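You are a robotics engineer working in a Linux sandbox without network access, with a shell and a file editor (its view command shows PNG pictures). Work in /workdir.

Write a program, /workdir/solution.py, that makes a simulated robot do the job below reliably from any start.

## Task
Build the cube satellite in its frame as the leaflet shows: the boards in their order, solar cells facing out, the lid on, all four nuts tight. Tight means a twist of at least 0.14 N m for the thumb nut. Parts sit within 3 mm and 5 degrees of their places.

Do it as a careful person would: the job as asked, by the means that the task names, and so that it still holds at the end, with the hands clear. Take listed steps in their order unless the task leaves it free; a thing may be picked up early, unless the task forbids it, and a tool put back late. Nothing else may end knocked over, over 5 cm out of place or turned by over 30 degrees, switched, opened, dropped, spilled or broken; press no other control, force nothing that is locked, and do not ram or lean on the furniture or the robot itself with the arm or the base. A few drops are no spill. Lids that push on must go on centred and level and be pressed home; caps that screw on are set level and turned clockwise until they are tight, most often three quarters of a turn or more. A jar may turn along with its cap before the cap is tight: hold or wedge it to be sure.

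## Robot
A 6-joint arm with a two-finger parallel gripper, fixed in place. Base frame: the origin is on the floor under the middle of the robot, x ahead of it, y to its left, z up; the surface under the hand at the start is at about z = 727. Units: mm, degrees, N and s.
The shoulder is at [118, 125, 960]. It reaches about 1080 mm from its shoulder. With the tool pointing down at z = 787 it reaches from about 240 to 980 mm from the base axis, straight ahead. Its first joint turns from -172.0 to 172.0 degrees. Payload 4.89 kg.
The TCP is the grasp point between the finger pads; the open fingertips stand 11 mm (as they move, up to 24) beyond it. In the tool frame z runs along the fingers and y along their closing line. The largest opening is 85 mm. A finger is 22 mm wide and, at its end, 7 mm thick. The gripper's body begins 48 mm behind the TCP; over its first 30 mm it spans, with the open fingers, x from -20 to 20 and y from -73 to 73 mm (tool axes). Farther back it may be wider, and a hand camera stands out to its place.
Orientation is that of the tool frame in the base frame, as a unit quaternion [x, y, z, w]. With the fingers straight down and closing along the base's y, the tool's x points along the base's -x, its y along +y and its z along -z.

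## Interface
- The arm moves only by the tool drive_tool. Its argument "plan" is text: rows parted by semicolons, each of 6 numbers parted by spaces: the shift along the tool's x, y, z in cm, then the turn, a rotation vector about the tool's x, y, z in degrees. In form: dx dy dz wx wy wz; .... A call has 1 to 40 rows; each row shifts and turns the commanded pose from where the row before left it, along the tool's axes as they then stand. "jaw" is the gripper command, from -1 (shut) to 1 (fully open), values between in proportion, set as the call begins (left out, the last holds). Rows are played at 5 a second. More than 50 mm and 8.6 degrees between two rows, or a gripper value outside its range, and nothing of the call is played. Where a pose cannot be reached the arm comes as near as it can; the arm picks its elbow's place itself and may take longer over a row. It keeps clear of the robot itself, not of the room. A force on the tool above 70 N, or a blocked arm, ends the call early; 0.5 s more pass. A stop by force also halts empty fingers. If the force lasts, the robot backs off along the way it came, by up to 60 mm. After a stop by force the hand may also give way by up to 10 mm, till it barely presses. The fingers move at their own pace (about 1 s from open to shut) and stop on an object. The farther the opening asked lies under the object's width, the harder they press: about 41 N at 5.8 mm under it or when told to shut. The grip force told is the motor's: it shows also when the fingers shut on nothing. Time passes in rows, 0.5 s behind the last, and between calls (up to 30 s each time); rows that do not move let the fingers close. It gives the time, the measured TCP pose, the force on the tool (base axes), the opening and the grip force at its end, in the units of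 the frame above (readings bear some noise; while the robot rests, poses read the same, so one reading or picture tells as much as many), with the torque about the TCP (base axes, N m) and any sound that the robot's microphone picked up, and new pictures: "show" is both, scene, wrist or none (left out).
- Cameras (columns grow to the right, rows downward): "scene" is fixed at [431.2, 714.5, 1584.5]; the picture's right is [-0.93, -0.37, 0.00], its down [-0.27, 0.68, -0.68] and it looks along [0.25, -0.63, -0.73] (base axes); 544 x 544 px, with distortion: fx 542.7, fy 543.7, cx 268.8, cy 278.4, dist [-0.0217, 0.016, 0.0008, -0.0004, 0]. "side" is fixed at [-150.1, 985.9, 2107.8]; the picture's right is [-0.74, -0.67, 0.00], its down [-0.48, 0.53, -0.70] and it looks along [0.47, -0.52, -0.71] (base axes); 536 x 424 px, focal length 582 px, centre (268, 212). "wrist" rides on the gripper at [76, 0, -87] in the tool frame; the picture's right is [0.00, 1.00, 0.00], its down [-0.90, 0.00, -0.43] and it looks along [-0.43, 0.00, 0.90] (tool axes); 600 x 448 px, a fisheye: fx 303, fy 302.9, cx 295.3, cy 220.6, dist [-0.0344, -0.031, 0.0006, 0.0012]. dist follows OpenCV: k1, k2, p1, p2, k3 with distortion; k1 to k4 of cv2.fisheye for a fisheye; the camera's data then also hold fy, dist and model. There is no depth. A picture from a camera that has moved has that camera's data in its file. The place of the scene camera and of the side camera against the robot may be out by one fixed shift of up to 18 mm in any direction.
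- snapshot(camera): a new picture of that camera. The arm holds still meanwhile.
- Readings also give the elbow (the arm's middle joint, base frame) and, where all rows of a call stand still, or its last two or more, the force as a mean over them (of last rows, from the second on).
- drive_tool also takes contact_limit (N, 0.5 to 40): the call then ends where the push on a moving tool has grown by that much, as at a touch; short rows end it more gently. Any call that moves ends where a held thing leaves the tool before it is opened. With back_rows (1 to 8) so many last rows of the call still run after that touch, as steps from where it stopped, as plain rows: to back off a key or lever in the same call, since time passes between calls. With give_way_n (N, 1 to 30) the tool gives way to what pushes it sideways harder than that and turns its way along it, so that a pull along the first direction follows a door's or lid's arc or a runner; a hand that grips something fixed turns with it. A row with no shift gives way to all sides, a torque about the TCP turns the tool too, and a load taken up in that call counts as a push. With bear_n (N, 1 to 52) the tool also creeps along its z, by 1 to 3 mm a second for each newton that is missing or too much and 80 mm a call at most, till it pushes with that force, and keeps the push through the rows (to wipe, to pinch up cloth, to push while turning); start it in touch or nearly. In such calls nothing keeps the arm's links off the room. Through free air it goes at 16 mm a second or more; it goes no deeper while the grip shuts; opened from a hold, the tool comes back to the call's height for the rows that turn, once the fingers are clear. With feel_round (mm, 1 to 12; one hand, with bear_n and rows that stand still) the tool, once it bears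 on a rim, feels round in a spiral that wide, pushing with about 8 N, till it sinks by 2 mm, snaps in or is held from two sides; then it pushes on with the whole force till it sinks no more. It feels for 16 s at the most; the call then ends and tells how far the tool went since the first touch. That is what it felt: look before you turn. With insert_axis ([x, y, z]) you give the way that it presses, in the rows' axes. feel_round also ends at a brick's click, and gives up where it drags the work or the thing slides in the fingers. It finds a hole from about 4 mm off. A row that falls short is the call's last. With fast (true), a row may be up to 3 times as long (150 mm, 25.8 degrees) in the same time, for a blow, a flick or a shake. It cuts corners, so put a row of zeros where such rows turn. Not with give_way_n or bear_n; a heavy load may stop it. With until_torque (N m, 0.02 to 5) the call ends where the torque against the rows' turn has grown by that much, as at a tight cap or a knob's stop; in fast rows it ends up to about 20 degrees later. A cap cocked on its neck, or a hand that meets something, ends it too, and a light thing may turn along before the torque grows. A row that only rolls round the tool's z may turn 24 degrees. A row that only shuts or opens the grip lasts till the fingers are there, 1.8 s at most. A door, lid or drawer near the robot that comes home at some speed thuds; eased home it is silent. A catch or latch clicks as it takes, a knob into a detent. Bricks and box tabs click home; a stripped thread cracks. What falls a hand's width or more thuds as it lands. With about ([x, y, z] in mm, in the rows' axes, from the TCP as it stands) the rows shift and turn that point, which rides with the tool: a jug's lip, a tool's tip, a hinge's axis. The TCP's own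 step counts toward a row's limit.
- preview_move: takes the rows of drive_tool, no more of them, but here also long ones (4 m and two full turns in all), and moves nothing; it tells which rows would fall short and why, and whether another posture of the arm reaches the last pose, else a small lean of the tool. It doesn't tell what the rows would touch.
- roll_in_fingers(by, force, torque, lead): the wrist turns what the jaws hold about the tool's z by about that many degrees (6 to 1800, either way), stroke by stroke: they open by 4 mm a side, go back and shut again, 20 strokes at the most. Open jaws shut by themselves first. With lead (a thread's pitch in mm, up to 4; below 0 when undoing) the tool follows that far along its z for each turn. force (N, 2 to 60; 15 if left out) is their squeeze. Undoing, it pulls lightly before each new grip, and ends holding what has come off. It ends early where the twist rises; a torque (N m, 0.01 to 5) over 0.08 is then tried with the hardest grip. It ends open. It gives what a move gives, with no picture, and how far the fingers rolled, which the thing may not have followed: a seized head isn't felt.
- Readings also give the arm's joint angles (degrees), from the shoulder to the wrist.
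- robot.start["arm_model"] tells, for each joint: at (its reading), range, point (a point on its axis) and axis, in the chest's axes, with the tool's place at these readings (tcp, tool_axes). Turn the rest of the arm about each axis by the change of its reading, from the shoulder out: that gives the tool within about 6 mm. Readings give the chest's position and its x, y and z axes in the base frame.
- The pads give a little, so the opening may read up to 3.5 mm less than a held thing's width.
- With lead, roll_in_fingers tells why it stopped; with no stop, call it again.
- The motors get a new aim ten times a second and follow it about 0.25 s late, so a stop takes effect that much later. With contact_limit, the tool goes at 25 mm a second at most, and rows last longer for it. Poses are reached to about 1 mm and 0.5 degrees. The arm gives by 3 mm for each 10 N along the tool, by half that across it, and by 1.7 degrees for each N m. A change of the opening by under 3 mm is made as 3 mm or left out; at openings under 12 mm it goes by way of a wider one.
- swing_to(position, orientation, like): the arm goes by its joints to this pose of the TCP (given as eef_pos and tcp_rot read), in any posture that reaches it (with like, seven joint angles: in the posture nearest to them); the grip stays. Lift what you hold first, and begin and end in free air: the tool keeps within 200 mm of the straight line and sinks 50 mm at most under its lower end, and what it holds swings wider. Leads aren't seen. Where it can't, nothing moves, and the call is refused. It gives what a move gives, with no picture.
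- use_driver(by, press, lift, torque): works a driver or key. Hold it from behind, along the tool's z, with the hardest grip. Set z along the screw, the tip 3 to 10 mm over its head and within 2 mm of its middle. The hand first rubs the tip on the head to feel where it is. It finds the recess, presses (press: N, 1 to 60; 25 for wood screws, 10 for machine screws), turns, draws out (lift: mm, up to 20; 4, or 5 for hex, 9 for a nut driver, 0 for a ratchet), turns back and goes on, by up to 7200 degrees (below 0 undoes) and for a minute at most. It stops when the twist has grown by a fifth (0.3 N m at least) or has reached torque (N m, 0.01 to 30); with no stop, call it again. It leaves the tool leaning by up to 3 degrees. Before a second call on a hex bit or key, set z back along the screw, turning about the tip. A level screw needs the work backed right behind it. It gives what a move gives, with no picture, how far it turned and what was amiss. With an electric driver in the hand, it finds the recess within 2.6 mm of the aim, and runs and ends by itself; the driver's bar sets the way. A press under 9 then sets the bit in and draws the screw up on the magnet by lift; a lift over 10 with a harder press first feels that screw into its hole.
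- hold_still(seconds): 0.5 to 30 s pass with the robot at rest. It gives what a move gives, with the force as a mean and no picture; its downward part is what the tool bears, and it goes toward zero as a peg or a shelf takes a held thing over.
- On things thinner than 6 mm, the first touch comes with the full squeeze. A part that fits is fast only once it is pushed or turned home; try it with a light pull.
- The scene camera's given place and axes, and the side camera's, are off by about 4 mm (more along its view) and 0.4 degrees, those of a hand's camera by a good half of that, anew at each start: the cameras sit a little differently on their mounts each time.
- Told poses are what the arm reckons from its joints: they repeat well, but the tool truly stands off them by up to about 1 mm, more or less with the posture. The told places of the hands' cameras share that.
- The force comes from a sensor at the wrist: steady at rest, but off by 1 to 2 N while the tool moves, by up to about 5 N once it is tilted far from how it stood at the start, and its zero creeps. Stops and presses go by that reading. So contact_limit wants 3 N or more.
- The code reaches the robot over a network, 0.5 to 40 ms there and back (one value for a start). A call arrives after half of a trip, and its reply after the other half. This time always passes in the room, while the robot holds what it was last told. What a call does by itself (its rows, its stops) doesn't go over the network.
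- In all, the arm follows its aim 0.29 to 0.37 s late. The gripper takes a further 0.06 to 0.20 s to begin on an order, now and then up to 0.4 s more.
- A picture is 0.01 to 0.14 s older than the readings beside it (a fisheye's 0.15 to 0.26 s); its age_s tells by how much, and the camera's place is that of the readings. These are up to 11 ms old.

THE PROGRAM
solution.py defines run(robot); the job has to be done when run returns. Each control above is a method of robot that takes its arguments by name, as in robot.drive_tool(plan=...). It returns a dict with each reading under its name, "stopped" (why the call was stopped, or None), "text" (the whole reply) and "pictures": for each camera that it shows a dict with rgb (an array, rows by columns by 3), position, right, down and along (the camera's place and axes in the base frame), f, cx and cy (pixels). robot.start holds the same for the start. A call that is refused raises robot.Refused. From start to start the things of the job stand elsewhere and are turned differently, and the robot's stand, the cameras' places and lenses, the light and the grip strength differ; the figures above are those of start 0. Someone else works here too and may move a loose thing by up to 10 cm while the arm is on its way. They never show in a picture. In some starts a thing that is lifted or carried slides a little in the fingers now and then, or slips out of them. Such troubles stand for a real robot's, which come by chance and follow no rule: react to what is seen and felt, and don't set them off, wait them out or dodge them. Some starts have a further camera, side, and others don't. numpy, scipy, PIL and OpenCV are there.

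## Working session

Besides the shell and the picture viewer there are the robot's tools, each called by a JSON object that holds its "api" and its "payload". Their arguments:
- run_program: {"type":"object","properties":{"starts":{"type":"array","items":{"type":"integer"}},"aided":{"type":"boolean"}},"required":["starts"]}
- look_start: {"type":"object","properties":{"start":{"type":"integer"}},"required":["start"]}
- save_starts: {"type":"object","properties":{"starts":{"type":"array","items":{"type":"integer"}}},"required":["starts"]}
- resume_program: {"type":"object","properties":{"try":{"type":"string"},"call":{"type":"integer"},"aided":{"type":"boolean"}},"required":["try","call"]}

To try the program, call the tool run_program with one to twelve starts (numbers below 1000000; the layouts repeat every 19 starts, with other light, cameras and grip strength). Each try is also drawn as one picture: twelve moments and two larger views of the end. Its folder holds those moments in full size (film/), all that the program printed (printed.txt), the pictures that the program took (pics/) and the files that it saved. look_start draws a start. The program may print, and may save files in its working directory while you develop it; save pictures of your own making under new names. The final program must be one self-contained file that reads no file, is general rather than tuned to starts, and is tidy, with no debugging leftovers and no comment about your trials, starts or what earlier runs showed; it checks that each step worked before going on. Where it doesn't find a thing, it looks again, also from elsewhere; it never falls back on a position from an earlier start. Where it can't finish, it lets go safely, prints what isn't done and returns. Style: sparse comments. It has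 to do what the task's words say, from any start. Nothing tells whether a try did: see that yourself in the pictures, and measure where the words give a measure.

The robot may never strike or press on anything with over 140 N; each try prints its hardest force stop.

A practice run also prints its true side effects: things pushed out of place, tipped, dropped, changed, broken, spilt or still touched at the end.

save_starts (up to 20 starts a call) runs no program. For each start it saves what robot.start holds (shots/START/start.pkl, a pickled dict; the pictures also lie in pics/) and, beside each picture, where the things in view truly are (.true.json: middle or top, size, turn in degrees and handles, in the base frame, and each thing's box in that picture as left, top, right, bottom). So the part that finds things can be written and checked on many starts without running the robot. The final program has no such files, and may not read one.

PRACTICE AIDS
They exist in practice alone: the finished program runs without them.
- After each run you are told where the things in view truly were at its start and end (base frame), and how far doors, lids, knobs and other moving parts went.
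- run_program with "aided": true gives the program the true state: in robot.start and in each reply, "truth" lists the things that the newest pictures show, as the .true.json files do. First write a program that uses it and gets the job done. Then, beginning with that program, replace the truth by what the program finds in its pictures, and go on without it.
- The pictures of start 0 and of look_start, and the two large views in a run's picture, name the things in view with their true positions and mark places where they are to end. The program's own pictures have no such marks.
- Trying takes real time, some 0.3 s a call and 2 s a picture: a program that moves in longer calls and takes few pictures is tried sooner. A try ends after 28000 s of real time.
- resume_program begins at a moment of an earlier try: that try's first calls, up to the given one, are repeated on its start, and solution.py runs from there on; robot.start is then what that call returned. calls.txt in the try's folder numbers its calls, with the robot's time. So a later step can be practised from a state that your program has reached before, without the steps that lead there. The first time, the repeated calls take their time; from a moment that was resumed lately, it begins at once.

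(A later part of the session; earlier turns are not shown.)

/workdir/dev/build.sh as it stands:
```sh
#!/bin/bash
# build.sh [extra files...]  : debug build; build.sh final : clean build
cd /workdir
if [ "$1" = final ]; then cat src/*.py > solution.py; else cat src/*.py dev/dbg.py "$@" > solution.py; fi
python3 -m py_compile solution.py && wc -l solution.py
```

```bash
cd /workdir && dev/build.sh final && awk 'length>120' solution.py | wc -l; grep -n "open(\|pickle\|truth\|trial\|start [0-9]\|TODO\|debug" solution.py; grep -n "print(" solution.py; grep -n "#" solution.py; python -m pyflakes solution.py 2>&1 | head; cat src/f_parts.py
```

```text
1882 solution.py
0
1853:                print(f'Trouble: {trouble}.')
1877:        print('The satellite is built.')
1879:        print(f"Stopped: {trouble}. Not done: {', '.join(step[0] for step in steps)}.")
297:            # The aim can't be read back, so it is averaged from the readings.
349:        # The camera's axes are told more finely than the tool's.
440:# A round spot's radius, that of its surround, and whether it is dark.
638:# Frame axes: x from the FRONT side to the connector, z up from the table.
879:    # Slants of a grip from edge to edge, each with the tilt at which the board is then put down.
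902:    # The block hides so much of the held board that its pitch can't be told.
987:        # The nut is round, so its y axis can be taken as level.
1016:        # Under glare the top is as bright as the mat, but greyer.
1030:# Panel axes: x along its width, y out of the cells, z up from its foot.
1251:        # The table stands in a corner of the room.
1387:        # A panel's top and foot look alike, but toppling doesn't turn its width axis.
1527:        # The pads square the part up; only its place along them depends on where the hand stood.
1574:                # A part strays as it turns, so a wide turn ends short of the edge.
python3.13: No module named pyflakes


def mat_colour(view, frame):
    points = np.concatenate([rectangle(half, half, 0, 30)[0][30:] for half in (100, 120, 140)])
    return np.median(view.sample(frame(points))[view.sees(frame(points))], axis=0)


def violet(r, g, b):
    """The blue of the cells and the battery, also under glare."""
    return ramp(b - g + 0.7 * np.clip(r - g, -0.1, 0.1), 0.07, 0.16)


def square_shell(half):
    squares = (half - 2.5, 7), (0.6 * half, 3), (half + 3.5, 7)
    rim, field, beyond = (rectangle(size, size, 0, count)[0] for size, count in squares)
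    return shell(np.r_[rim, field], beyond)


def sides_of(core):
    """The eight ways in which a square can lie in the same place."""
    return [core @ turned([flip, 0, 0]) @ turned(UP * yaw) for flip in (0, 180) for yaw in QUARTERS]


def settled(pose, tilts):
    """A pose tipped to the nearest of some tilts."""
    tilt = min(tilts, key=lambda tilt: abs(tilt - pose.tilt))
    return pose.tipped(lean_of(pose.R[:, 2]) * (tilt / max(pose.tilt, 1e-6) - 1))


def slanted(p, yaw=0.0, slant=0.0, beyond=0.0):
    """Fingertips turned about their closing line, some way beyond a point."""
    return hand_at(p, yaw).nudged([0, 0, 0, 0, slant, 0]) @ Pose(UP * beyond)


class Grip:
    """A way to take a part: to fit it at once, or to put it down at a tilt, rest, and take it anew."""

    def __init__(self, tips, width, opening, rest=None, cost=0.0):
        self.hand = tips @ Pose(-UP * tip_length(width))
        self.width, self.opening, self.rest, self.drop = width, opening, rest, 0
        self.cost = cost if rest is None else cost + 30 + 2 * rest


class Part:
    """A part's axes stand at the middle of its foot; those of its core lie in its flat side, if it has one."""
    count, mouth, rest, least_score, flatness, most_drop = 1, ROD_TOP, 0, 0.28, 0, 0
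    turns = [Pose()]
    rotations = np.array([R @ turn(UP * yaw) for R in sphere(140)[:70] for yaw in range(0, 90, 18)])

    def box(self, pose):
        return Box(pose, self.half, self.half, self.height)

    def solids(self, pose):
        return [self.box(pose)]

    def lowest(self, pose):
        return self.box(pose).points()[:, 2].min()

    def in_guides(self, offset):
        """Whether a part that stands so against its place is on its rods or in its slots."""
        return norm(offset.p[:2]) < 4 and norm(vector_of(offset.R)) < 10 and offset.p[2] < self.mouth - self.seat - 2

    def on_rods(self, frame, core):
        """The pose of the part if the rough one of its core shows that it has slid onto the rods, else None."""
        return None

    def lies_flat(self, pose):
        """Whether the part offers no grip when it lies on the table with this side up."""
        return False

    def laid(self, pose, place, angle):
        """The pose of the part once it has been turned and has settled at a place."""
        core = pose @ self.core
        core = settled(core, (0, 180) if self.lies_flat(pose) else (0, 90, 180)).tipped(UP * angle)
        pose = Pose(place, core.R) @ self.core.inverse()
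        return pose.raised(place[2] - self.lowest(pose))

    def attitude(self, held, rest):
        """The most upright hand that sets the held part down on the origin at a tilt."""
        lean = lean_of(DOWN @ (held @ self.core).R[:, 2])
        hand = hand_at([0, 0, 0]).tipped(lean * (rest / max(norm(lean), 1e-6) - 1))
        return hand.shifted(-np.r_[(hand @ held @ self.core).p[:2], self.lowest(hand @ held)])

    def usable(self, grips):
        """The grips that leave the hand over the table when the part is put down, or let go just above it."""
        for grip in grips:
            if grip.rest is not None:
                hand = np.concatenate(hand_pieces(round(grip.width)) + hand_pieces(round(grip.opening)))
                lowest = self.attitude(grip.hand.inverse(), grip.rest)(hand)[:, 2].min()
                grip.drop = 0 if lowest > 0.5 else 7 - lowest
                grip.cost += 2 * grip.drop
        return [grip for grip in grips if grip.drop <= self.most_drop]

    def viewpoint(self, pose, yaw):
        return hand_at(pose.p + UP * 165, yaw)


class Plate(Part):
    """A flat square part with the four keyed holes and a block on top to take it by."""
    flatness, seen_in_hand, pitch_in_hand, hole = 0.05, 12, 8, HOLE

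    def __init__(self, name, tint, height, block, tips, seat):
        self.name, self.tint, self.height, self.seat = name, tint, height, seat
        self.core = Pose(UP * (self.top - self.thickness / 2))
        self.holes, self.shell = RODS + UP * self.top, square_shell(self.half)
        self.square = rectangle(self.half, self.half, self.top, 8)
        self.edges = self.bare(*rectangle(self.half, self.half, self.top, 14))
        grips = [Grip(slanted(UP * tips), block, block + 18)]
        grips += [Grip(slanted(UP * (tips + abs(slant) / 5), yaw, slant), block, block + 18, 0, abs(slant) / 2)
                  for yaw in self.block_yaws for slant in range(-30, 31, 6)]
        self.grips = self.usable(grips + self.edge_grips())

    def bare(self, points, normals):
        """The stretches of an outline that nothing on the part stands over."""
        return points, normals

    def pinches(self, places, depth, opening, cost):
        """Grips on the two faces, some way in from an edge."""
        edges = [self.core @ turned(UP * yaw) @ turned([90, 0, 0]) for yaw in QUARTERS]
        return [Grip(edge @ slanted([x, 0, self.half - depth], flip, slant), self.thickness, opening, 35,
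                     cost + abs(x) / 5)
                for edge in edges for x in places for flip in (0, 180) for slant in range(-45, 46, 15)]

    def on_rods(self, frame, core):
        pose = frame.at_height(core.p[2]) @ self.core.inverse()
        square = min(norm(vector_of(side.R.T @ pose.R)) for side in sides_of(core)) < 6
        return pose if square and norm((core.p - pose.p)[:2]) < 3 and pose.p[2] < frame.p[2] + ROD_TOP - 2 else None

    def resolve(self, views, core):
        """The pose of the part from that of its flat side, or None."""
        options = []
        for side in sides_of(core):
            pose = side @ self.core.inverse()
            above, below = facing(views, side), facing(views, side @ turned([180, 0, 0]))
            faces = [(above, self.holes, 0), (below, RODS, self.thickness)]
            score = sum(match_holes(view, pose, holes, self.hole)[0] for seeing, holes, _ in faces for view in seeing)
            options.append((score + self.marks(pose, above, below), pose, max(faces, key=lambda face: len(face[0]))))
        _, pose, (views, holes, depth) = max(options, key=lambda option: option[0])
        if not views:
            return None
        edges = placed(self.edges, Pose(-UP * depth))
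        pose, share, count = refine(views, pose, edges, holes, FREE, (5, 3, 2, 1.5), self.hole)
        return pose if share > 0.3 and count >= 3 or share > 0.5 and 50 < pose.tilt < 130 else None

    def sightings(self, view, table):
        """Rough places of what has the part's colour and shape, with a score."""
        image = tinted(view, self.tint)
        places = table_below(view, table + self.top, 4)
        amount = np.clip(view.sample(places, image * view.clear), 0, 0.5)
        likeness = ring_mean(amount, 22, self.half, 4) - ring_mean(amount, 1.45 * self.half, 1.9 * self.half, 4)
        found = []
        for cell in summits(likeness - 0.04, 15, 3):
            poses = spread(level(places[cell]).at_height(table), 16, 4, range(0, 90, 6))
            found.append(best_outline(view, image, self.square, poses, (3, 6), 0.15))
        return [(score, pose) for score, pose in found if score > 0.4]

    def locate(self, view, near, reach):
        """The pose of the part if it lies near a place, else None."""
        image = tinted(view, self.tint)
        score, pose = best_outline(view, image, self.square, spread(near, reach, 3, range(0, 90, 5)), (3, 6), 0.15)
        if score < 0.4:
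            return None
        pose = best_outline(view, image, self.square, spread(pose, 3, 1, range(-4, 5)), (1.5,), 0.3)[1]
        pose = refine([view], pose, self.square, [], ON_TABLE, (2.5,))[0]
        sides = [(*match_holes(view, side, self.holes, self.hole), side) for side in sides_of(pose)[:4]]
        (score, shift, side), second = sorted(sides, key=lambda t: -t[0])[:2]
        if score < max(2.7, second[0] + 0.6):
            return None
        pose, share, holes = refine([view], side @ shift, self.edges, self.holes, ON_TABLE, (2, 1.5), self.hole)
        return level(pose.p, pose.yaw) if holes >= 3 and share > 0.4 else None

    def in_hand(self, view, expected):
        """Where the held part sits in the tool's axes, or None if it isn't made out."""
        points, normals = rectangle(self.half, self.half, self.top, 22)
        front = points[:, 0] < self.seen_in_hand
        freedom = np.array([6, 0.2, 8, 0.03, self.pitch_in_hand, 0.2])
        fits = [refine([view], (view.tool @ expected).raised(-sag), (points[front], normals[front]), self.holes[[1, 3]],
                       freedom, (3, 2, 1.2), self.hole) for sag in (0, 3, 6, 10)]
        pose, share, holes = max(fits, key=lambda fit: fit[1] + 0.2 * fit[2])
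        if share + 0.2 * holes < 0.75:
            return None
        pose = view.tool.inverse() @ pose
        slide = pose.p - expected.p
        return pose if slide[2] > 1.2 or abs(slide[0]) > 1.2 else expected


class Board(Plate):
    half, top, thickness, most_drop, block_yaws = 39, 24, 2, 36, (0, 180)
    # Slants of a grip from edge to edge, each with the tilt at which the board is then put down.
    spans = ((0, 0), (15, 0), (30, 0), (45, 0), (55, 0), (75, 20), (90, 35),
             (100, 38), (110, 38), (120, 38), (130, 38), (179, 179))

    def bare(self, points, normals):
        keep = (normals[:, 0] <= 0) | (np.abs(points[:, 1]) >= 24)
        return points[keep], normals[keep]

    def edge_grips(self):
        grips = [Grip(slanted(self.core.p, yaw, side * slant, 3 + 8 * abs(np.cos(np.radians(slant)))), 78, 85, rest,
                      30 + (yaw % 180) * rest / 70)
                 for yaw in QUARTERS for side in (-1, 1) for slant, rest in self.spans]
        return grips + self.pinches([0], 14, 34, 60)

    def likeness(self, r, g, b):
        return ramp(self.tint(r, g, b), 0.08, 0.22)

    def marks(self, pose, above, below):
        """How well the brass spacers show where a pose would have them."""
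        return sum(view.sample(pose(RODS + UP * 9), tinted(view, LID.likeness)).sum() for view in below)


class Battery(Board):
    # The block hides so much of the held board that its pitch can't be told.
    seen_in_hand, pitch_in_hand = -18, 0.03

    def bare(self, points, normals):
        keep = np.abs(points[:, 0]) >= 24
        return super().bare(points[keep], normals[keep])

    def likeness(self, r, g, b):
        return violet(r, g, b)


class Lid(Plate):
    half, top, thickness, block_yaws, hole = 51, 4, 4, QUARTERS, LID_HOLE

    def edge_grips(self):
        return self.pinches([-30, 0, 30], 18, 24, 0)

    def solids(self, pose):
        return [Box(pose, self.half, self.half, self.top), Box(pose, 13, 13, self.height)]

    def lies_flat(self, pose):
        return pose.tilt > 90

    def likeness(self, r, g, b):
        return ramp(self.tint(r, g, b), 0.18, 0.3)

    def marks(self, pose, above, below):
        """How well the white block shows where a pose would have it."""
        return -sum(vote(view, pose([UP * self.height]), self.likeness, 0.5) for view in above)


def darkness(view):
    return -np.log(cv2.GaussianBlur(view.rgb.mean(-1), (0, 0), 0.7) + 6)


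def circle(radius, z):
    normals = np.array([turn(UP * a)[:, 0] for a in range(0, 360, 20)])
    return radius * normals + UP * z, normals


class Nut(Part):
    name, half, height, seat = 'thumb nut', 9.5, 22, 110
    count, least_score = 4, 0.47
    core = Pose(UP * 11)
    turns = [turned(UP * yaw) for yaw in range(0, 360, 15)]
    rotations = sphere(60)

    def __init__(self):
        self.shell = shell(self.surface(-1), self.surface(1.5))
        grips = [Grip(slanted(UP * 10), 19, 36), Grip(slanted(UP * 19, 0, 179), 19, 36, 179)]
        for side in (-1, 1):
            grips += [Grip(slanted(UP * 10.5, 0, side * slant), 19, 36, 0, slant / 3)
                      for slant in (8, 16, 24, 35, 45, 55)]
            grips += [Grip(slanted(UP * 15, 0, side * slant, 4), 19, 36, 90) for slant in (70, 90, 110)]
            grips += [Grip(slanted(UP * 12.5, 0, side * slant), 19, 36, 90) for slant in (125, 135)]
            grips += [Grip(self.core @ turned([90 * side, 0, 0]) @ slanted([0, 0, -4]), 22, 38, 90, 10)]
        self.grips = self.usable(grips)

    @staticmethod
    def surface(gap):
        rings = [(9.5 + gap, z) for z in (-3 - gap, 1.5, 6.5, 11 + gap)] + [(6 + gap, -7), (6 + gap, -11 - gap)]
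        ends = [circle(4, z)[0][::4] for z in (-11 - gap, 11 + gap)]
        return np.concatenate([circle(*ring)[0][k % 2::2] for k, ring in enumerate(rings)] + ends)

    def likeness(self, r, g, b):
        mat = np.median(np.r_[0, b[(np.abs(r - b) < 0.08) & (np.abs(g - b) < 0.05) & (b > -0.6)]]).astype(np.float32)
        return ramp(4.5 * np.minimum(g - b, 0.03) - np.max([r - 0.1, g, b], axis=0) + mat, 0.4, 0.75)

    def on_rods(self, frame, core):
        rod = min(frame(RODS), key=lambda rod: norm(rod - core.p))
        centred = norm((core.p - rod)[:2]) < 3 and abs(core.R[2, 2]) > 0.9
        return level(rod).raised(self.seat + 5) if centred and core.p[2] > rod[2] + self.seat else None

    def resolve(self, views, core):
        """The pose of the nut from its rough one, made exact by the hole if it stands on an end."""
        tilt = round(settled(core, (0, 90, 180)).tilt)
        if abs(tilt - core.tilt) < 20:
            core = settled(core, [tilt])
            top = core.p + UP * 11
            spots = [(view, find_spot(view, level(top), 4, NUT_HOLE if tilt == 0 else HOLE)) for view in views]
            spots = [spot for spot in spots if spot[1] is not None]
            if tilt != 90 and len(spots) > 1:
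                fit = least_squares(lambda x: np.ravel([view.project(x) - pixel for view, pixel in spots]), top,
                                    loss='soft_l1')
                core = Pose(fit.x - UP * 11, core.R)
        # The nut is round, so its y axis can be taken as level.
        return level(core.p, heading(core.R[:, 2])) @ turned([0, core.tilt, 0]) @ self.core.inverse()

    def sightings(self, view, table):
        image = darkness(view)
        places = table_below(view, table + 15, 2.5)
        below = view.sample(places, image)
        steep = norm(places - view.camera.p) < 1.3 * (view.camera.p[2] - table)
        likeness = (ring_mean(below, 0, 7, 2.5) - ring_mean(below, 16, 22, 2.5)) * view.sees(places) * steep
        found = []
        for cell in summits(likeness - 0.2, 9, 12):
            poses = spread(level(places[cell]).at_height(table), 4, 1)
            score, pose = best_outline(view, image, circle(11, 15), poses, (5, 8), 0.3)
            around = view.sample(pose(circle(21, 15)[0]), image)
            if score > 0.6 and np.subtract(*np.percentile(around, [70, 20])) < 0.25:
                found.append((score, pose))
        return found

    def locate(self, view, near, reach):
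        """The place of an upright nut: a black hole in a dark disc."""
        image = darkness(view)
        pose = best_outline(view, image, circle(9.5, 22), spread(near, reach, 1.5), (3.5,), 0.2)[1]
        pixel = find_spot(view, pose.raised(22), 9, NUT_HOLE)
        if pixel is None:
            return None
        shift = least_squares(lambda x: view.project(pose([*x, 22])) - pixel, [0, 0]).x
        pose = level(pose([*shift, 0]))
        points, normals = circle(9.5, 22)
        far = normals @ (pose.p - view.camera.p) > 0
        # Under glare the top is as bright as the mat, but greyer.
        image = image + 2 * tinted(view, lambda r, g, b: r - g)
        score = best_outline(view, image, (points[far], normals[far]), spread(pose, 0, 1), (2,), 0.15)[0]
        return pose if score > 0.45 else None


BATTERY = Battery('battery board', lambda r, g, b: b - g, height=44, block=65, tips=29, seat=16)
COMPUTER = Board('computer board', lambda r, g, b: g - np.maximum(r, b), height=40, block=38, tips=27, seat=40)
RADIO = Board('radio board', lambda r, g, b: r - np.maximum(g, b) - abs(g - b), height=39, block=40, tips=27, seat=64)
LID = Lid('lid', lambda r, g, b: np.minimum(r, g) - b, height=17, block=25, tips=6, seat=106)
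NUT = Nut()
ON_TABLE = np.array([20, 20, 0.01, 0.01, 0.01, 20])
FREE = np.array([20, 20, 20, 20, 20, 20])

# Panel axes: x along its width, y out of the cells, z up from its foot.
FACE = Pose([0, 1.5, 44.5], turn([-90, 0, 0]))
RACK_PITCH = 46.7


def cell_outline(depth):
    """The edges of a panel's cells, down to a depth under their top, in the axes of its face."""
    sides = [([side * 37.5, y - 37, 0], [side, 0, 0]) for side in (-1, 1) for y in np.arange(9, depth, 4)]
    top = [([x, -37, 0], [0, -1, 0]) for x in range(-24, 25, 8)]
    return tuple(np.array(part, float) for part in zip(*sides, *top))


def blue(r, g, b):
    return b - r


def find_rack(view, table):
    """A score and the middle of the row of four panels."""
    image = tinted(view, blue)
    places = table_below(view, table + 70, 5)
    likeness = ring_mean(np.clip(view.sample(places, image * view.clear) - 0.5, 0, 0.5), 0, 80, 5)
    row = joined(*(placed(cell_outline(22), FACE.shifted([0, k * RACK_PITCH, 0])) for k in (-1.5, -0.5, 0.5, 1.5)))
    best = 0, None
    for cell in summits(likeness - 0.03, 25, 2):
        near = level(places[cell]).at_height(table + 5)
        ahead = heading(view.camera.p - near.p) - 90
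        pose = best_outline(view, image, row, spread(near, 48, 4, ahead + np.arange(-72, 73, 6)), (4,), 0.5)[1]
        found = best_outline(view, image, row, spread(pose, 4, 1, range(-4, 5)), (2, 4), 0.5)
        best = max(best, found, key=lambda t: t[0])
    return best


class Panel(Part):
    name, half, height, seat = 'solar panel', 43, 89, 16
    count, mouth, rest, least_score = 4, POST_TOP, 35, 0.47
    core = FACE.nudged([0, 0, -1.5, 0, 0, 0])
    turns = [Pose(), Pose(UP * 89, turn([0, 180, 0]))]
    shell = square_shell(43.7)

    def __init__(self):
        spots = [(0, 54, 0), *itertools.product(range(-30, 31, 10), (64, 73), range(-45, 46, 15))]
        grips = [Grip(slanted([x, 0, z], flip, slant), 3, 24, None, z - 54 + abs(x) / 2 + abs(slant) / 3)
                 for x, z, slant in spots for flip in (0, 180)]
        for yaw, z in ((0, 28), (90, 27), (-90, 27)):
            edge = Pose(self.core.p, turn([0, yaw, 0]))
            grips += [Grip(edge @ slanted([x, 0, z], flip, slant), 3, 24, self.rest, abs(x) / 5)
                      for x in (-28, 0, 28) for flip in (0, 180) for slant in range(-45, 46, 15)]
        self.grips = self.usable(grips)

    def box(self, pose):
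        return Box(pose, self.half, 1.5, self.height)

    def lies_flat(self, pose):
        return True

    def viewpoint(self, pose, yaw):
        return pose @ hand_at([0, 20, 130], -90)

    def likeness(self, r, g, b):
        return np.maximum(ramp(r - b, 0.06, 0.16) * ramp(r - b, 0.8, 0.6) * ramp(r, -0.6, -0.4), violet(r, g, b))

    def resolve(self, views, core):
        """The pose of the panel from that of its outline: which side has the cells, and which is the longer."""
        def cells(side):
            return sum(vote(view, side(field), violet, 0.4) for view in facing(views, side))

        field = rectangle(22, 22, 0, 4)[0]
        core = max(sides_of(core)[::4], key=cells)
        fits = []
        for side in sides_of(core)[:2]:
            seeing = facing(views, side)
            if len(seeing) >= len(views) / 2:
                points, normals = rectangle(37.5, 37.5, 1.5, 12)
                keep = np.abs(np.cross(points, normals)[:, 2]) < 28
                side, share, _ = refine(seeing, side, (points[keep], normals[keep]), [], FREE, (5, 3, 1.5))
                line = side([[x, 0, 1.5] for x in range(-30, 31, 5) if x])
                fits.append((-sum(vote(view, line, violet, 0.5) for view in seeing), share, side))
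            else:
                side, share, _ = refine(views, side, rectangle(43.6, 44.7, 0, 12), [], FREE, (4, 2.5, 1.5))
                fits.append((share, share, side))
        _, share, core = max(fits, key=lambda fit: fit[0])
        return core @ self.core.inverse() if share > 0.35 else None

    def locate(self, view, near, reach):
        """The pose of a panel that stands near a place with its cells toward the camera, or None."""
        image = tinted(view, blue)
        outline = cell_outline(55)
        poses = spread(near, reach + 8, 1.5, (-3, 0, 3))
        score, pose = best_outline(view, image, placed(outline, FACE), poses, (1.5, 3), 0.5)
        if score < 0.6:
            return None
        face, share, _ = refine([view], pose @ FACE, outline, [], np.array([10, 0.3, 10, 1, 2, 0.5]), (2, 1.5))
        pose = face @ FACE.inverse()
        return level(pose(UP * 78), pose.yaw).raised(-78) if share > 0.7 else None


PANEL = Panel()
LEAFLET_LEAN = turned([0, 37, 0])


def find_leaflet(view, frame):
    """The middle of the lower edge of the leaflet that leans behind the frame."""
    image = tinted(view, lambda r, g, b: r - b)
    foot = [([0, y, 0], [0, 0, -1]) for y in range(-190, 191, 20)]
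    ends = [([0, 200 * side, z], [0, side, 0]) for side in (-1, 1) for z in range(10, 80, 15)]
    outline = placed([np.array(part, float) for part in zip(*foot, *ends)], LEAFLET_LEAN)
    poses = spread(frame.nudged([120, 0, 0, 0, 0, 0]), 150, 6, range(-18, 19, 3))
    behind = np.abs(frame.inverse()(poses[0])[:, 0] - 120) < 80
    return best_outline(view, image, outline, (poses[0][behind], poses[1][behind]), (4, 8), 0.12)[1]
```

{"api": "run_program", "payload": {"starts": [54,55,56,57,58,59,60,61,62,63,64,65]}}

```text
start 54: the program ran to its end; ended at 1050 s after 597 calls; force stops 0; side effects: none; picture: runs/048_start54/film.png
truly, at the start (base frame, mm): battery board middle [644.0, 354.0, 749.0], turned -84.0 degrees; computer board middle [744.0, 497.0, 747.0], turned 159.0 degrees; radio board middle [772.0, 255.0, 746.0], turned -124.0 degrees; solar panel middle [735.0, -205.0, 776.0], turned -180.0 degrees; solar panel middle [735.0, -251.0, 776.0], turned -180.0 degrees; solar panel middle [735.0, -299.0, 776.0], turned 180.0 degrees; solar panel middle [735.0, -345.0, 776.0], turned -180.0 degrees; antenna lid middle [616.0, 48.0, 735.0], turned 16.0 degrees; thumb nut middle [923.0, 399.0, 738.0], turned -122.0 degrees; thumb nut middle [790.0, 360.0, 738.0], turned -138.0 degrees; thumb nut middle [723.0, -48.0, 738.0], turned -54.0 degrees; thumb nut middle [651.0, 186.0, 738.0], turned 61.0 degrees
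truly, at the end (base frame, mm): battery board middle [815.0, 70.0, 765.0], turned -90.0 degrees; computer board middle [816.0, 70.0, 787.0], turned -90.0 degrees; radio board middle [815.0, 70.0, 810.0], turned -90.0 degrees; solar panel middle [862.0, 70.0, 787.0], turned 90.0 degrees; solar panel middle [815.0, 116.0, 787.0], turned 180.0 degrees; solar panel middle [814.0, 23.0, 787.0], turned 0.0 degrees; solar panel middle [768.0, 70.0, 787.0], turned -90.0 degrees; antenna lid middle [815.0, 70.0, 841.0], turned -90.0 degrees; thumb nut middle [845.0, 40.0, 848.0], turned 156.0 degrees; thumb nut middle [785.0, 94.0, 848.0], turned 168.0 degrees; thumb nut middle [845.0, 100.0, 848.0], turned -58.0 degrees; thumb nut middle [785.0, 46.0, 848.0], turned 41.0 degrees; leaflet middle [1016.0, 141.0, 860.0], turned -98.0 degrees
Trouble: a part slipped out of the fingers.
The satellite is built.

start 55: the program ran to its end; ended at 974 s after 571 calls; force stops 0; side effects: none; picture: runs/048_start55/film.png
truly, at the start (base frame, mm): battery board middle [904.0, 166.0, 749.0], turned -85.0 degrees; computer board middle [960.0, 315.0, 747.0], turned 139.0 degrees; radio board middle [706.0, 117.0, 746.0], turned 102.0 degrees; solar panel middle [835.0, -305.0, 776.0], turned -180.0 degrees; solar panel middle [835.0, -351.0, 776.0], turned -180.0 degrees; solar panel middle [835.0, -399.0, 776.0], turned 180.0 degrees; solar panel middle [835.0, -445.0, 776.0], turned -180.0 degrees; antenna lid middle [747.0, -172.0, 735.0], turned -94.0 degrees; thumb nut middle [745.0, 289.0, 738.0], turned 21.0 degrees; thumb nut middle [738.0, -275.0, 738.0], turned -51.0 degrees; thumb nut middle [756.0, -410.0, 738.0], turned 109.0 degrees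; thumb nut middle [782.0, 44.0, 738.0], turned 120.0 degrees
truly, at the end (base frame, mm): battery board middle [915.0, -29.0, 765.0], turned -90.0 degrees; computer board middle [915.0, -30.0, 787.0], turned -90.0 degrees; radio board middle [914.0, -30.0, 810.0], turned -90.0 degrees; solar panel middle [961.0, -30.0, 787.0], turned 90.0 degrees; solar panel middle [915.0, 16.0, 787.0], turned -180.0 degrees; solar panel middle [915.0, -77.0, 787.0], turned 0.0 degrees; solar panel middle [868.0, -29.0, 787.0], turned -90.0 degrees; antenna lid middle [915.0, -30.0, 841.0], turned -90.0 degrees; thumb nut middle [945.0, -60.0, 848.0], turned -17.0 degrees; thumb nut middle [885.0, -54.0, 848.0], turned -47.0 degrees; thumb nut middle [885.0, -6.0, 848.0], turned 100.0 degrees; thumb nut middle [945.0, 0.0, 848.0], turned 98.0 degrees; leaflet middle [1116.0, 4.0, 860.0], turned -81.0 degrees
The satellite is built.

start 56: the program ran to its end; ended at 976 s after 561 calls; force stops 0; side effects: none; picture: runs/048_start56/film.png
truly, at the start (base frame, mm): battery board middle [717.0, 319.0, 749.0], turned -139.0 degrees; computer board middle [845.0, 465.0, 747.0], turned 159.0 degrees; radio board middle [702.0, 188.0, 746.0], turned 140.0 degrees; solar panel middle [835.0, -255.0, 776.0], turned 180.0 degrees; solar panel middle [835.0, -301.0, 776.0], turned 180.0 degrees; solar panel middle [835.0, -349.0, 776.0], turned 180.0 degrees; solar panel middle [835.0, -395.0, 776.0], turned 180.0 degrees; antenna lid middle [819.0, -138.0, 735.0], turned -145.0 degrees; thumb nut middle [889.0, 128.0, 738.0], turned 11.0 degrees; thumb nut middle [794.0, 201.0, 738.0], turned 160.0 degrees; thumb nut middle [674.0, -199.0, 738.0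], turned 144.0 degrees; thumb nut middle [795.0, 138.0, 738.0], turned -116.0 degrees
truly, at the end (base frame, mm): battery board middle [916.0, 20.0, 765.0], turned -90.0 degrees; computer board middle [915.0, 20.0, 787.0], turned -90.0 degrees; radio board middle [916.0, 20.0, 810.0], turned -90.0 degrees; solar panel middle [962.0, 19.0, 787.0], turned 90.0 degrees; solar panel middle [916.0, 66.0, 787.0], turned 180.0 degrees; solar panel middle [915.0, -27.0, 787.0], turned 0.0 degrees; solar panel middle [869.0, 19.0, 787.0], turned -90.0 degrees; antenna lid middle [916.0, 20.0, 841.0], turned -90.0 degrees; thumb nut middle [885.0, 44.0, 848.0], turned -73.0 degrees; thumb nut middle [885.0, -4.0, 848.0], turned 136.0 degrees; thumb nut middle [945.0, 50.0, 848.0], turned 151.0 degrees; thumb nut middle [945.0, -10.0, 848.0], turned -139.0 degrees; leaflet middle [1142.0, 42.0, 860.0], turned -94.0 degrees
The satellite is built.

start 57: the program ran to its end; ended at 1020 s after 564 calls; force stops 0; side effects: none; picture: runs/048_start57/film.png
truly, at the start (base frame, mm): battery board middle [793.0, 205.0, 749.0], turned 92.0 degrees; computer board middle [755.0, 469.0, 747.0], turned -34.0 degrees; radio board middle [597.0, 307.0, 746.0], turned -148.0 degrees; solar panel middle [735.0, -205.0, 776.0], turned 180.0 degrees; solar panel middle [735.0, -251.0, 776.0], turned 180.0 degrees; solar panel middle [735.0, -299.0, 776.0], turned 180.0 degrees; solar panel middle [735.0, -345.0, 776.0], turned 180.0 degrees; antenna lid middle [610.0, -39.0, 735.0], turned -124.0 degrees; thumb nut middle [739.0, 304.0, 738.0], turned 60.0 degrees; thumb nut middle [630.0, 96.0, 738.0], turned 106.0 degrees; thumb nut middle [636.0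, 210.0, 738.0], turned -179.0 degrees; thumb nut middle [784.0, -90.0, 738.0], turned -90.0 degrees
truly, at the end (base frame, mm): battery board middle [815.0, 69.0, 765.0], turned -90.0 degrees; computer board middle [815.0, 70.0, 787.0], turned -90.0 degrees; radio board middle [815.0, 69.0, 810.0], turned -90.0 degrees; solar panel middle [861.0, 70.0, 787.0], turned 90.0 degrees; solar panel middle [815.0, 116.0, 787.0], turned 180.0 degrees; solar panel middle [816.0, 23.0, 787.0], turned 0.0 degrees; solar panel middle [768.0, 70.0, 787.0], turned -90.0 degrees; antenna lid middle [816.0, 70.0, 841.0], turned -90.0 degrees; thumb nut middle [785.0, 94.0, 848.0], turned 16.0 degrees; thumb nut middle [785.0, 46.0, 848.0], turned 83.0 degrees; thumb nut middle [845.0, 100.0, 848.0], turned 157.0 degrees; thumb nut middle [845.0, 40.0, 848.0], turned -98.0 degrees; leaflet middle [1008.0, 77.0, 860.0], turned -87.0 degrees
The satellite is built.

start 58: the program ran to its end; ended at 947 s after 550 calls; force stops 0; side effects: none; picture: runs/048_start58/film.png
truly, at the start (base frame, mm): battery board middle [852.0, 286.0, 749.0], turned -40.0 degrees; computer board middle [828.0, 99.0, 747.0], turned 102.0 degrees; radio board middle [649.0, -81.0, 746.0], turned 1.0 degrees; solar panel middle [785.0, -305.0, 776.0], turned 180.0 degrees; solar panel middle [785.0, -351.0, 776.0], turned 180.0 degrees; solar panel middle [785.0, -399.0, 776.0], turned 180.0 degrees; solar panel middle [785.0, -445.0, 776.0], turned 180.0 degrees; antenna lid middle [815.0, -195.0, 735.0], turned -119.0 degrees; thumb nut middle [640.0, 131.0, 738.0], turned -72.0 degrees; thumb nut middle [914.0, 127.0, 738.0], turned 21.0 degrees; thumb nut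 middle [671.0, 195.0, 738.0], turned -134.0 degrees; thumb nut middle [733.0, -73.0, 738.0], turned 47.0 degrees
truly, at the end (base frame, mm): battery board middle [865.0, -31.0, 765.0], turned -90.0 degrees; computer board middle [866.0, -31.0, 787.0], turned -90.0 degrees; radio board middle [865.0, -30.0, 810.0], turned -90.0 degrees; solar panel middle [912.0, -31.0, 787.0], turned 90.0 degrees; solar panel middle [865.0, 16.0, 787.0], turned 180.0 degrees; solar panel middle [865.0, -76.0, 787.0], turned 0.0 degrees; solar panel middle [819.0, -31.0, 787.0], turned -90.0 degrees; antenna lid middle [866.0, -31.0, 841.0], turned -90.0 degrees; thumb nut middle [895.0, -60.0, 848.0], turned -97.0 degrees; thumb nut middle [835.0, -6.0, 848.0], turned -4.0 degrees; thumb nut middle [895.0, 0.0, 848.0], turned -156.0 degrees; thumb nut middle [835.0, -54.0, 848.0], turned 34.0 degrees; leaflet middle [1076.0, 5.0, 860.0], turned -84.0 degrees
The satellite is built.

start 59: the program ran to its end; ended at 1003 s after 552 calls; force stops 0; side effects: none; picture: runs/048_start59/film.png
truly, at the start (base frame, mm): battery board middle [744.0, 362.0, 749.0], turned -143.0 degrees; computer board middle [601.0, 146.0, 747.0], turned -12.0 degrees; radio board middle [835.0, 84.0, 746.0], turned -87.0 degrees; solar panel middle [735.0, -305.0, 776.0], turned -180.0 degrees; solar panel middle [735.0, -351.0, 776.0], turned -180.0 degrees; solar panel middle [735.0, -399.0, 776.0], turned 180.0 degrees; solar panel middle [735.0, -445.0, 776.0], turned -180.0 degrees; antenna lid middle [827.0, -211.0, 735.0], turned 149.0 degrees; thumb nut middle [619.0, -13.0, 738.0], turned 73.0 degrees; thumb nut middle [692.0, 182.0, 738.0], turned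 -134.0 degrees; thumb nut middle [747.0, 193.0, 738.0], turned 135.0 degrees; thumb nut middle [570.0, -135.0, 738.0], turned 166.0 degrees
truly, at the end (base frame, mm): battery board middle [816.0, -30.0, 765.0], turned -90.0 degrees; computer board middle [816.0, -30.0, 787.0], turned -90.0 degrees; radio board middle [816.0, -30.0, 810.0], turned -90.0 degrees; solar panel middle [861.0, -30.0, 787.0], turned 90.0 degrees; solar panel middle [816.0, 16.0, 787.0], turned 180.0 degrees; solar panel middle [816.0, -77.0, 787.0], turned 0.0 degrees; solar panel middle [769.0, -30.0, 787.0], turned -90.0 degrees; antenna lid middle [815.0, -30.0, 841.0], turned -90.0 degrees; thumb nut middle [845.0, 0.0, 848.0], turned 70.0 degrees; thumb nut middle [785.0, -54.0, 848.0], turned -153.0 degrees; thumb nut middle [785.0, -6.0, 848.0], turned 114.0 degrees; thumb nut middle [845.0, -60.0, 848.0], turned 175.0 degrees; leaflet middle [1042.0, 32.0, 860.0], turned -93.0 degrees
Trouble: a part slipped out of the fingers.
The satellite is built.

start 60: the program ran to its end; ended at 1072 s after 587 calls; force stops 0; side effects: none; picture: runs/048_start60/film.png
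truly, at the start (base frame, mm): battery board middle [973.0, 321.0, 749.0], turned -38.0 degrees; computer board middle [843.0, 372.0, 747.0], turned 96.0 degrees; radio board middle [615.0, 247.0, 746.0], turned 130.0 degrees; solar panel middle [785.0, -205.0, 776.0], turned -180.0 degrees; solar panel middle [785.0, -251.0, 776.0], turned -180.0 degrees; solar panel middle [785.0, -299.0, 776.0], turned 180.0 degrees; solar panel middle [785.0, -345.0, 776.0], turned -180.0 degrees; antenna lid middle [664.0, -57.0, 735.0], turned -7.0 degrees; thumb nut middle [713.0, 293.0, 738.0], turned 143.0 degrees; thumb nut middle [894.0, 210.0, 738.0], turned -119.0 degrees; thumb nut middle [706.0, 164.0, 738.0], turned 147.0 degrees; thumb nut middle [787.0, 190.0, 738.0], turned 145.0 degrees
truly, at the end (base frame, mm): battery board middle [865.0, 71.0, 765.0], turned -90.0 degrees; computer board middle [865.0, 70.0, 787.0], turned -90.0 degrees; radio board middle [866.0, 70.0, 810.0], turned -90.0 degrees; solar panel middle [912.0, 70.0, 787.0], turned 90.0 degrees; solar panel middle [865.0, 117.0, 787.0], turned 180.0 degrees; solar panel middle [866.0, 23.0, 787.0], turned 0.0 degrees; solar panel middle [819.0, 70.0, 787.0], turned -90.0 degrees; antenna lid middle [865.0, 70.0, 841.0], turned -90.0 degrees; thumb nut middle [895.0, 100.0, 848.0], turned 113.0 degrees; thumb nut middle [835.0, 94.0, 848.0], turned -138.0 degrees; thumb nut middle [835.0, 46.0, 848.0], turned 130.0 degrees; thumb nut middle [895.0, 40.0, 848.0], turned 126.0 degrees; leaflet middle [1075.0, -43.0, 860.0], turned -93.0 degrees
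Trouble: the computer board isn't gripped right.
The satellite is built.

start 61: the program ran to its end; ended at 1031 s after 596 calls; force stops 0; side effects: none; picture: runs/048_start61/film.png
truly, at the start (base frame, mm): battery board middle [838.0, 143.0, 749.0], turned -177.0 degrees; computer board middle [924.0, 312.0, 747.0], turned -19.0 degrees; radio board middle [759.0, 251.0, 746.0], turned -69.0 degrees; solar panel middle [735.0, -255.0, 776.0], turned -180.0 degrees; solar panel middle [735.0, -301.0, 776.0], turned -180.0 degrees; solar panel middle [735.0, -349.0, 776.0], turned 180.0 degrees; solar panel middle [735.0, -395.0, 776.0], turned -180.0 degrees; antenna lid middle [619.0, -99.0, 735.0], turned -150.0 degrees; thumb nut middle [687.0, 365.0, 738.0], turned -95.0 degrees; thumb nut middle [567.0, 59.0, 738.0], turned 138.0 degrees; thumb nut middle [590.0, 269.0, 738.0], turned 69.0 degrees; thumb nut middle [663.0, 93.0, 738.0], turned -6.0 degrees
truly, at the end (base frame, mm): battery board middle [816.0, 20.0, 765.0], turned -90.0 degrees; computer board middle [816.0, 20.0, 787.0], turned -90.0 degrees; radio board middle [815.0, 20.0, 810.0], turned -90.0 degrees; solar panel middle [861.0, 19.0, 787.0], turned 90.0 degrees; solar panel middle [815.0, 66.0, 787.0], turned 180.0 degrees; solar panel middle [816.0, -26.0, 787.0], turned 0.0 degrees; solar panel middle [769.0, 19.0, 787.0], turned -90.0 degrees; antenna lid middle [815.0, 20.0, 841.0], turned -90.0 degrees; thumb nut middle [785.0, 44.0, 848.0], turned -130.0 degrees; thumb nut middle [845.0, 50.0, 848.0], turned 137.0 degrees; thumb nut middle [845.0, -10.0, 848.0], turned 33.0 degrees; thumb nut middle [785.0, -4.0, 848.0], turned -99.0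 degrees; leaflet middle [1018.0, 15.0, 860.0], turned -90.0 degrees
Trouble: the lid isn't gripped right.
The satellite is built.

start 62: the program ran to its end; ended at 998 s after 573 calls; force stops 0; side effects: none; picture: runs/048_start62/film.png
truly, at the start (base frame, mm): battery board middle [599.0, 84.0, 749.0], turned 44.0 degrees; computer board middle [785.0, 256.0, 747.0], turned 109.0 degrees; radio board middle [775.0, 123.0, 746.0], turned -157.0 degrees; solar panel middle [685.0, -305.0, 776.0], turned -180.0 degrees; solar panel middle [685.0, -351.0, 776.0], turned -180.0 degrees; solar panel middle [685.0, -399.0, 776.0], turned 180.0 degrees; solar panel middle [685.0, -445.0, 776.0], turned -180.0 degrees; antenna lid middle [765.0, -191.0, 735.0], turned 104.0 degrees; thumb nut middle [667.0, -169.0, 738.0], turned -105.0 degrees; thumb nut middle [495.0, 199.0, 738.0], turned 18.0 degrees; thumb nut middle [619.0, -49.0, 738.0], turned -124.0 degrees; thumb nut middle [478.0, -111.0, 738.0], turned -41.0 degrees
truly, at the end (base frame, mm): battery board middle [765.0, -30.0, 765.0], turned -90.0 degrees; computer board middle [765.0, -31.0, 787.0], turned -90.0 degrees; radio board middle [766.0, -30.0, 810.0], turned -90.0 degrees; solar panel middle [811.0, -30.0, 787.0], turned 90.0 degrees; solar panel middle [766.0, 16.0, 787.0], turned -180.0 degrees; solar panel middle [718.0, -31.0, 787.0], turned -90.0 degrees; antenna lid middle [765.0, -30.0, 841.0], turned -90.0 degrees; thumb nut middle [735.0, -6.0, 848.0], turned -97.0 degrees; thumb nut middle [795.0, -60.0, 848.0], turned -19.0 degrees; thumb nut middle [735.0, -54.0, 848.0], turned -127.0 degrees; thumb nut middle [795.0, 0.0, 848.0], turned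 -30.0 degrees; leaflet middle [973.0, 54.0, 860.0], turned -89.0 degrees
Trouble: the battery board isn't gripped right.
The satellite is built.

start 63: the program ran to its end; ended at 1290 s after 750 calls; force stops 0; side effects: none; picture: runs/048_start63/film.png
truly, at the start (base frame, mm): battery board middle [680.0, -124.0, 749.0], turned -100.0 degrees; computer board middle [921.0, 87.0, 747.0], turned 110.0 degrees; radio board middle [731.0, 139.0, 746.0], turned -101.0 degrees; solar panel middle [835.0, -355.0, 776.0], turned -180.0 degrees; solar panel middle [835.0, -401.0, 776.0], turned -180.0 degrees; solar panel middle [835.0, -449.0, 776.0], turned 180.0 degrees; solar panel middle [835.0, -495.0, 776.0], turned -180.0 degrees; antenna lid middle [849.0, -243.0, 735.0], turned 87.0 degrees; thumb nut middle [836.0, 92.0, 738.0], turned -21.0 degrees; thumb nut middle [785.0, -128.0, 738.0], turned -163.0 degrees; thumb nut middle [785.0, 24.0, 738.0], turned -92.0 degrees; thumb nut middle [900.0, 213.0, 738.0], turned -6.0 degrees
truly, at the end (base frame, mm): battery board middle [915.0, -80.0, 765.0], turned -90.0 degrees; computer board middle [915.0, -80.0, 787.0], turned -90.0 degrees; radio board middle [916.0, -80.0, 810.0], turned -90.0 degrees; solar panel middle [961.0, -80.0, 787.0], turned 90.0 degrees; solar panel middle [916.0, -34.0, 787.0], turned -180.0 degrees; solar panel middle [915.0, -127.0, 787.0], turned 0.0 degrees; solar panel middle [868.0, -81.0, 787.0], turned -90.0 degrees; antenna lid middle [915.0, -80.0, 841.0], turned -90.0 degrees; thumb nut middle [945.0, -110.0, 848.0], turned -44.0 degrees; thumb nut middle [885.0, -104.0, 848.0], turned -96.0 degrees; thumb nut middle [945.0,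 -50.0, 848.0], turned -97.0 degrees; thumb nut middle [885.0, -56.0, 848.0], turned -33.0 degrees; leaflet middle [1111.0, -156.0, 860.0], turned -91.0 degrees
Trouble: the frame wasn't found.
Trouble: a part slipped out of the fingers.
The satellite is built.

start 64: the program ran to its end; ended at 1131 s after 622 calls; force stops 0; side effects: none; picture: runs/048_start64/film.png
truly, at the start (base frame, mm): battery board middle [895.0, 143.0, 749.0], turned 7.0 degrees; computer board middle [695.0, 219.0, 747.0], turned 82.0 degrees; radio board middle [613.0, -144.0, 746.0], turned 103.0 degrees; solar panel middle [785.0, -355.0, 776.0], turned 180.0 degrees; solar panel middle [785.0, -401.0, 776.0], turned 180.0 degrees; solar panel middle [785.0, -449.0, 776.0], turned 180.0 degrees; solar panel middle [785.0, -495.0, 776.0], turned 180.0 degrees; antenna lid middle [693.0, 37.0, 735.0], turned -41.0 degrees; thumb nut middle [933.0, 66.0, 738.0], turned -42.0 degrees; thumb nut middle [728.0, -256.0, 738.0], turned -93.0 degrees; thumb nut middle [733.0, -186.0, 738.0], turned -21.0 degrees; thumb nut middle [821.0, -239.0, 738.0], turned 122.0 degrees
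truly, at the end (base frame, mm): battery board middle [865.0, -80.0, 765.0], turned -90.0 degrees; computer board middle [865.0, -81.0, 787.0], turned -90.0 degrees; radio board middle [866.0, -80.0, 810.0], turned -90.0 degrees; solar panel middle [911.0, -80.0, 787.0], turned 90.0 degrees; solar panel middle [865.0, -34.0, 787.0], turned 180.0 degrees; solar panel middle [865.0, -127.0, 787.0], turned 0.0 degrees; solar panel middle [819.0, -81.0, 787.0], turned -90.0 degrees; antenna lid middle [865.0, -81.0, 841.0], turned -90.0 degrees; thumb nut middle [835.0, -56.0, 848.0], turned -69.0 degrees; thumb nut middle [835.0, -104.0, 848.0], turned -88.0 degrees; thumb nut middle [895.0, -50.0, 848.0], turned -13.0 degrees; thumb nut middle [895.0, -110.0, 848.0], turned 128.0 degrees; leaflet middle [1092.0, -192.0, 860.0], turned -97.0 degrees
Trouble: the battery board isn't gripped right.
Trouble: a part slipped out of the fingers.
The satellite is built.

start 65: the program ran to its end; ended at 991 s after 566 calls; force stops 0; side effects: none; picture: runs/048_start65/film.png
truly, at the start (base frame, mm): battery board middle [676.0, 550.0, 749.0], turned 114.0 degrees; computer board middle [603.0, 387.0, 747.0], turned -95.0 degrees; radio board middle [673.0, 271.0, 746.0], turned -89.0 degrees; solar panel middle [685.0, -155.0, 776.0], turned 180.0 degrees; solar panel middle [685.0, -201.0, 776.0], turned 180.0 degrees; solar panel middle [685.0, -249.0, 776.0], turned 180.0 degrees; solar panel middle [685.0, -295.0, 776.0], turned 180.0 degrees; antenna lid middle [543.0, -45.0, 735.0], turned 83.0 degrees; thumb nut middle [584.0, 160.0, 738.0], turned -39.0 degrees; thumb nut middle [851.0, 311.0, 738.0], turned 91.0 degrees; thumb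 nut middle [635.0, -34.0, 738.0], turned -152.0 degrees; thumb nut middle [626.0, 169.0, 738.0], turned 154.0 degrees
truly, at the end (base frame, mm): battery board middle [766.0, 120.0, 765.0], turned -90.0 degrees; computer board middle [765.0, 120.0, 787.0], turned -90.0 degrees; radio board middle [765.0, 120.0, 810.0], turned -90.0 degrees; solar panel middle [812.0, 119.0, 787.0], turned 90.0 degrees; solar panel middle [765.0, 166.0, 787.0], turned 180.0 degrees; solar panel middle [766.0, 73.0, 787.0], turned 0.0 degrees; solar panel middle [719.0, 120.0, 787.0], turned -90.0 degrees; antenna lid middle [765.0, 119.0, 841.0], turned -90.0 degrees; thumb nut middle [735.0, 96.0, 848.0], turned -65.0 degrees; thumb nut middle [735.0, 144.0, 848.0], turned 65.0 degrees; thumb nut middle [795.0, 150.0, 848.0], turned -159.0 degrees; thumb nut middle [795.0, 90.0, 848.0], turned 130.0 degrees; leaflet middle [949.0, 42.0, 860.0], turned -88.0 degrees
The satellite is built.
```

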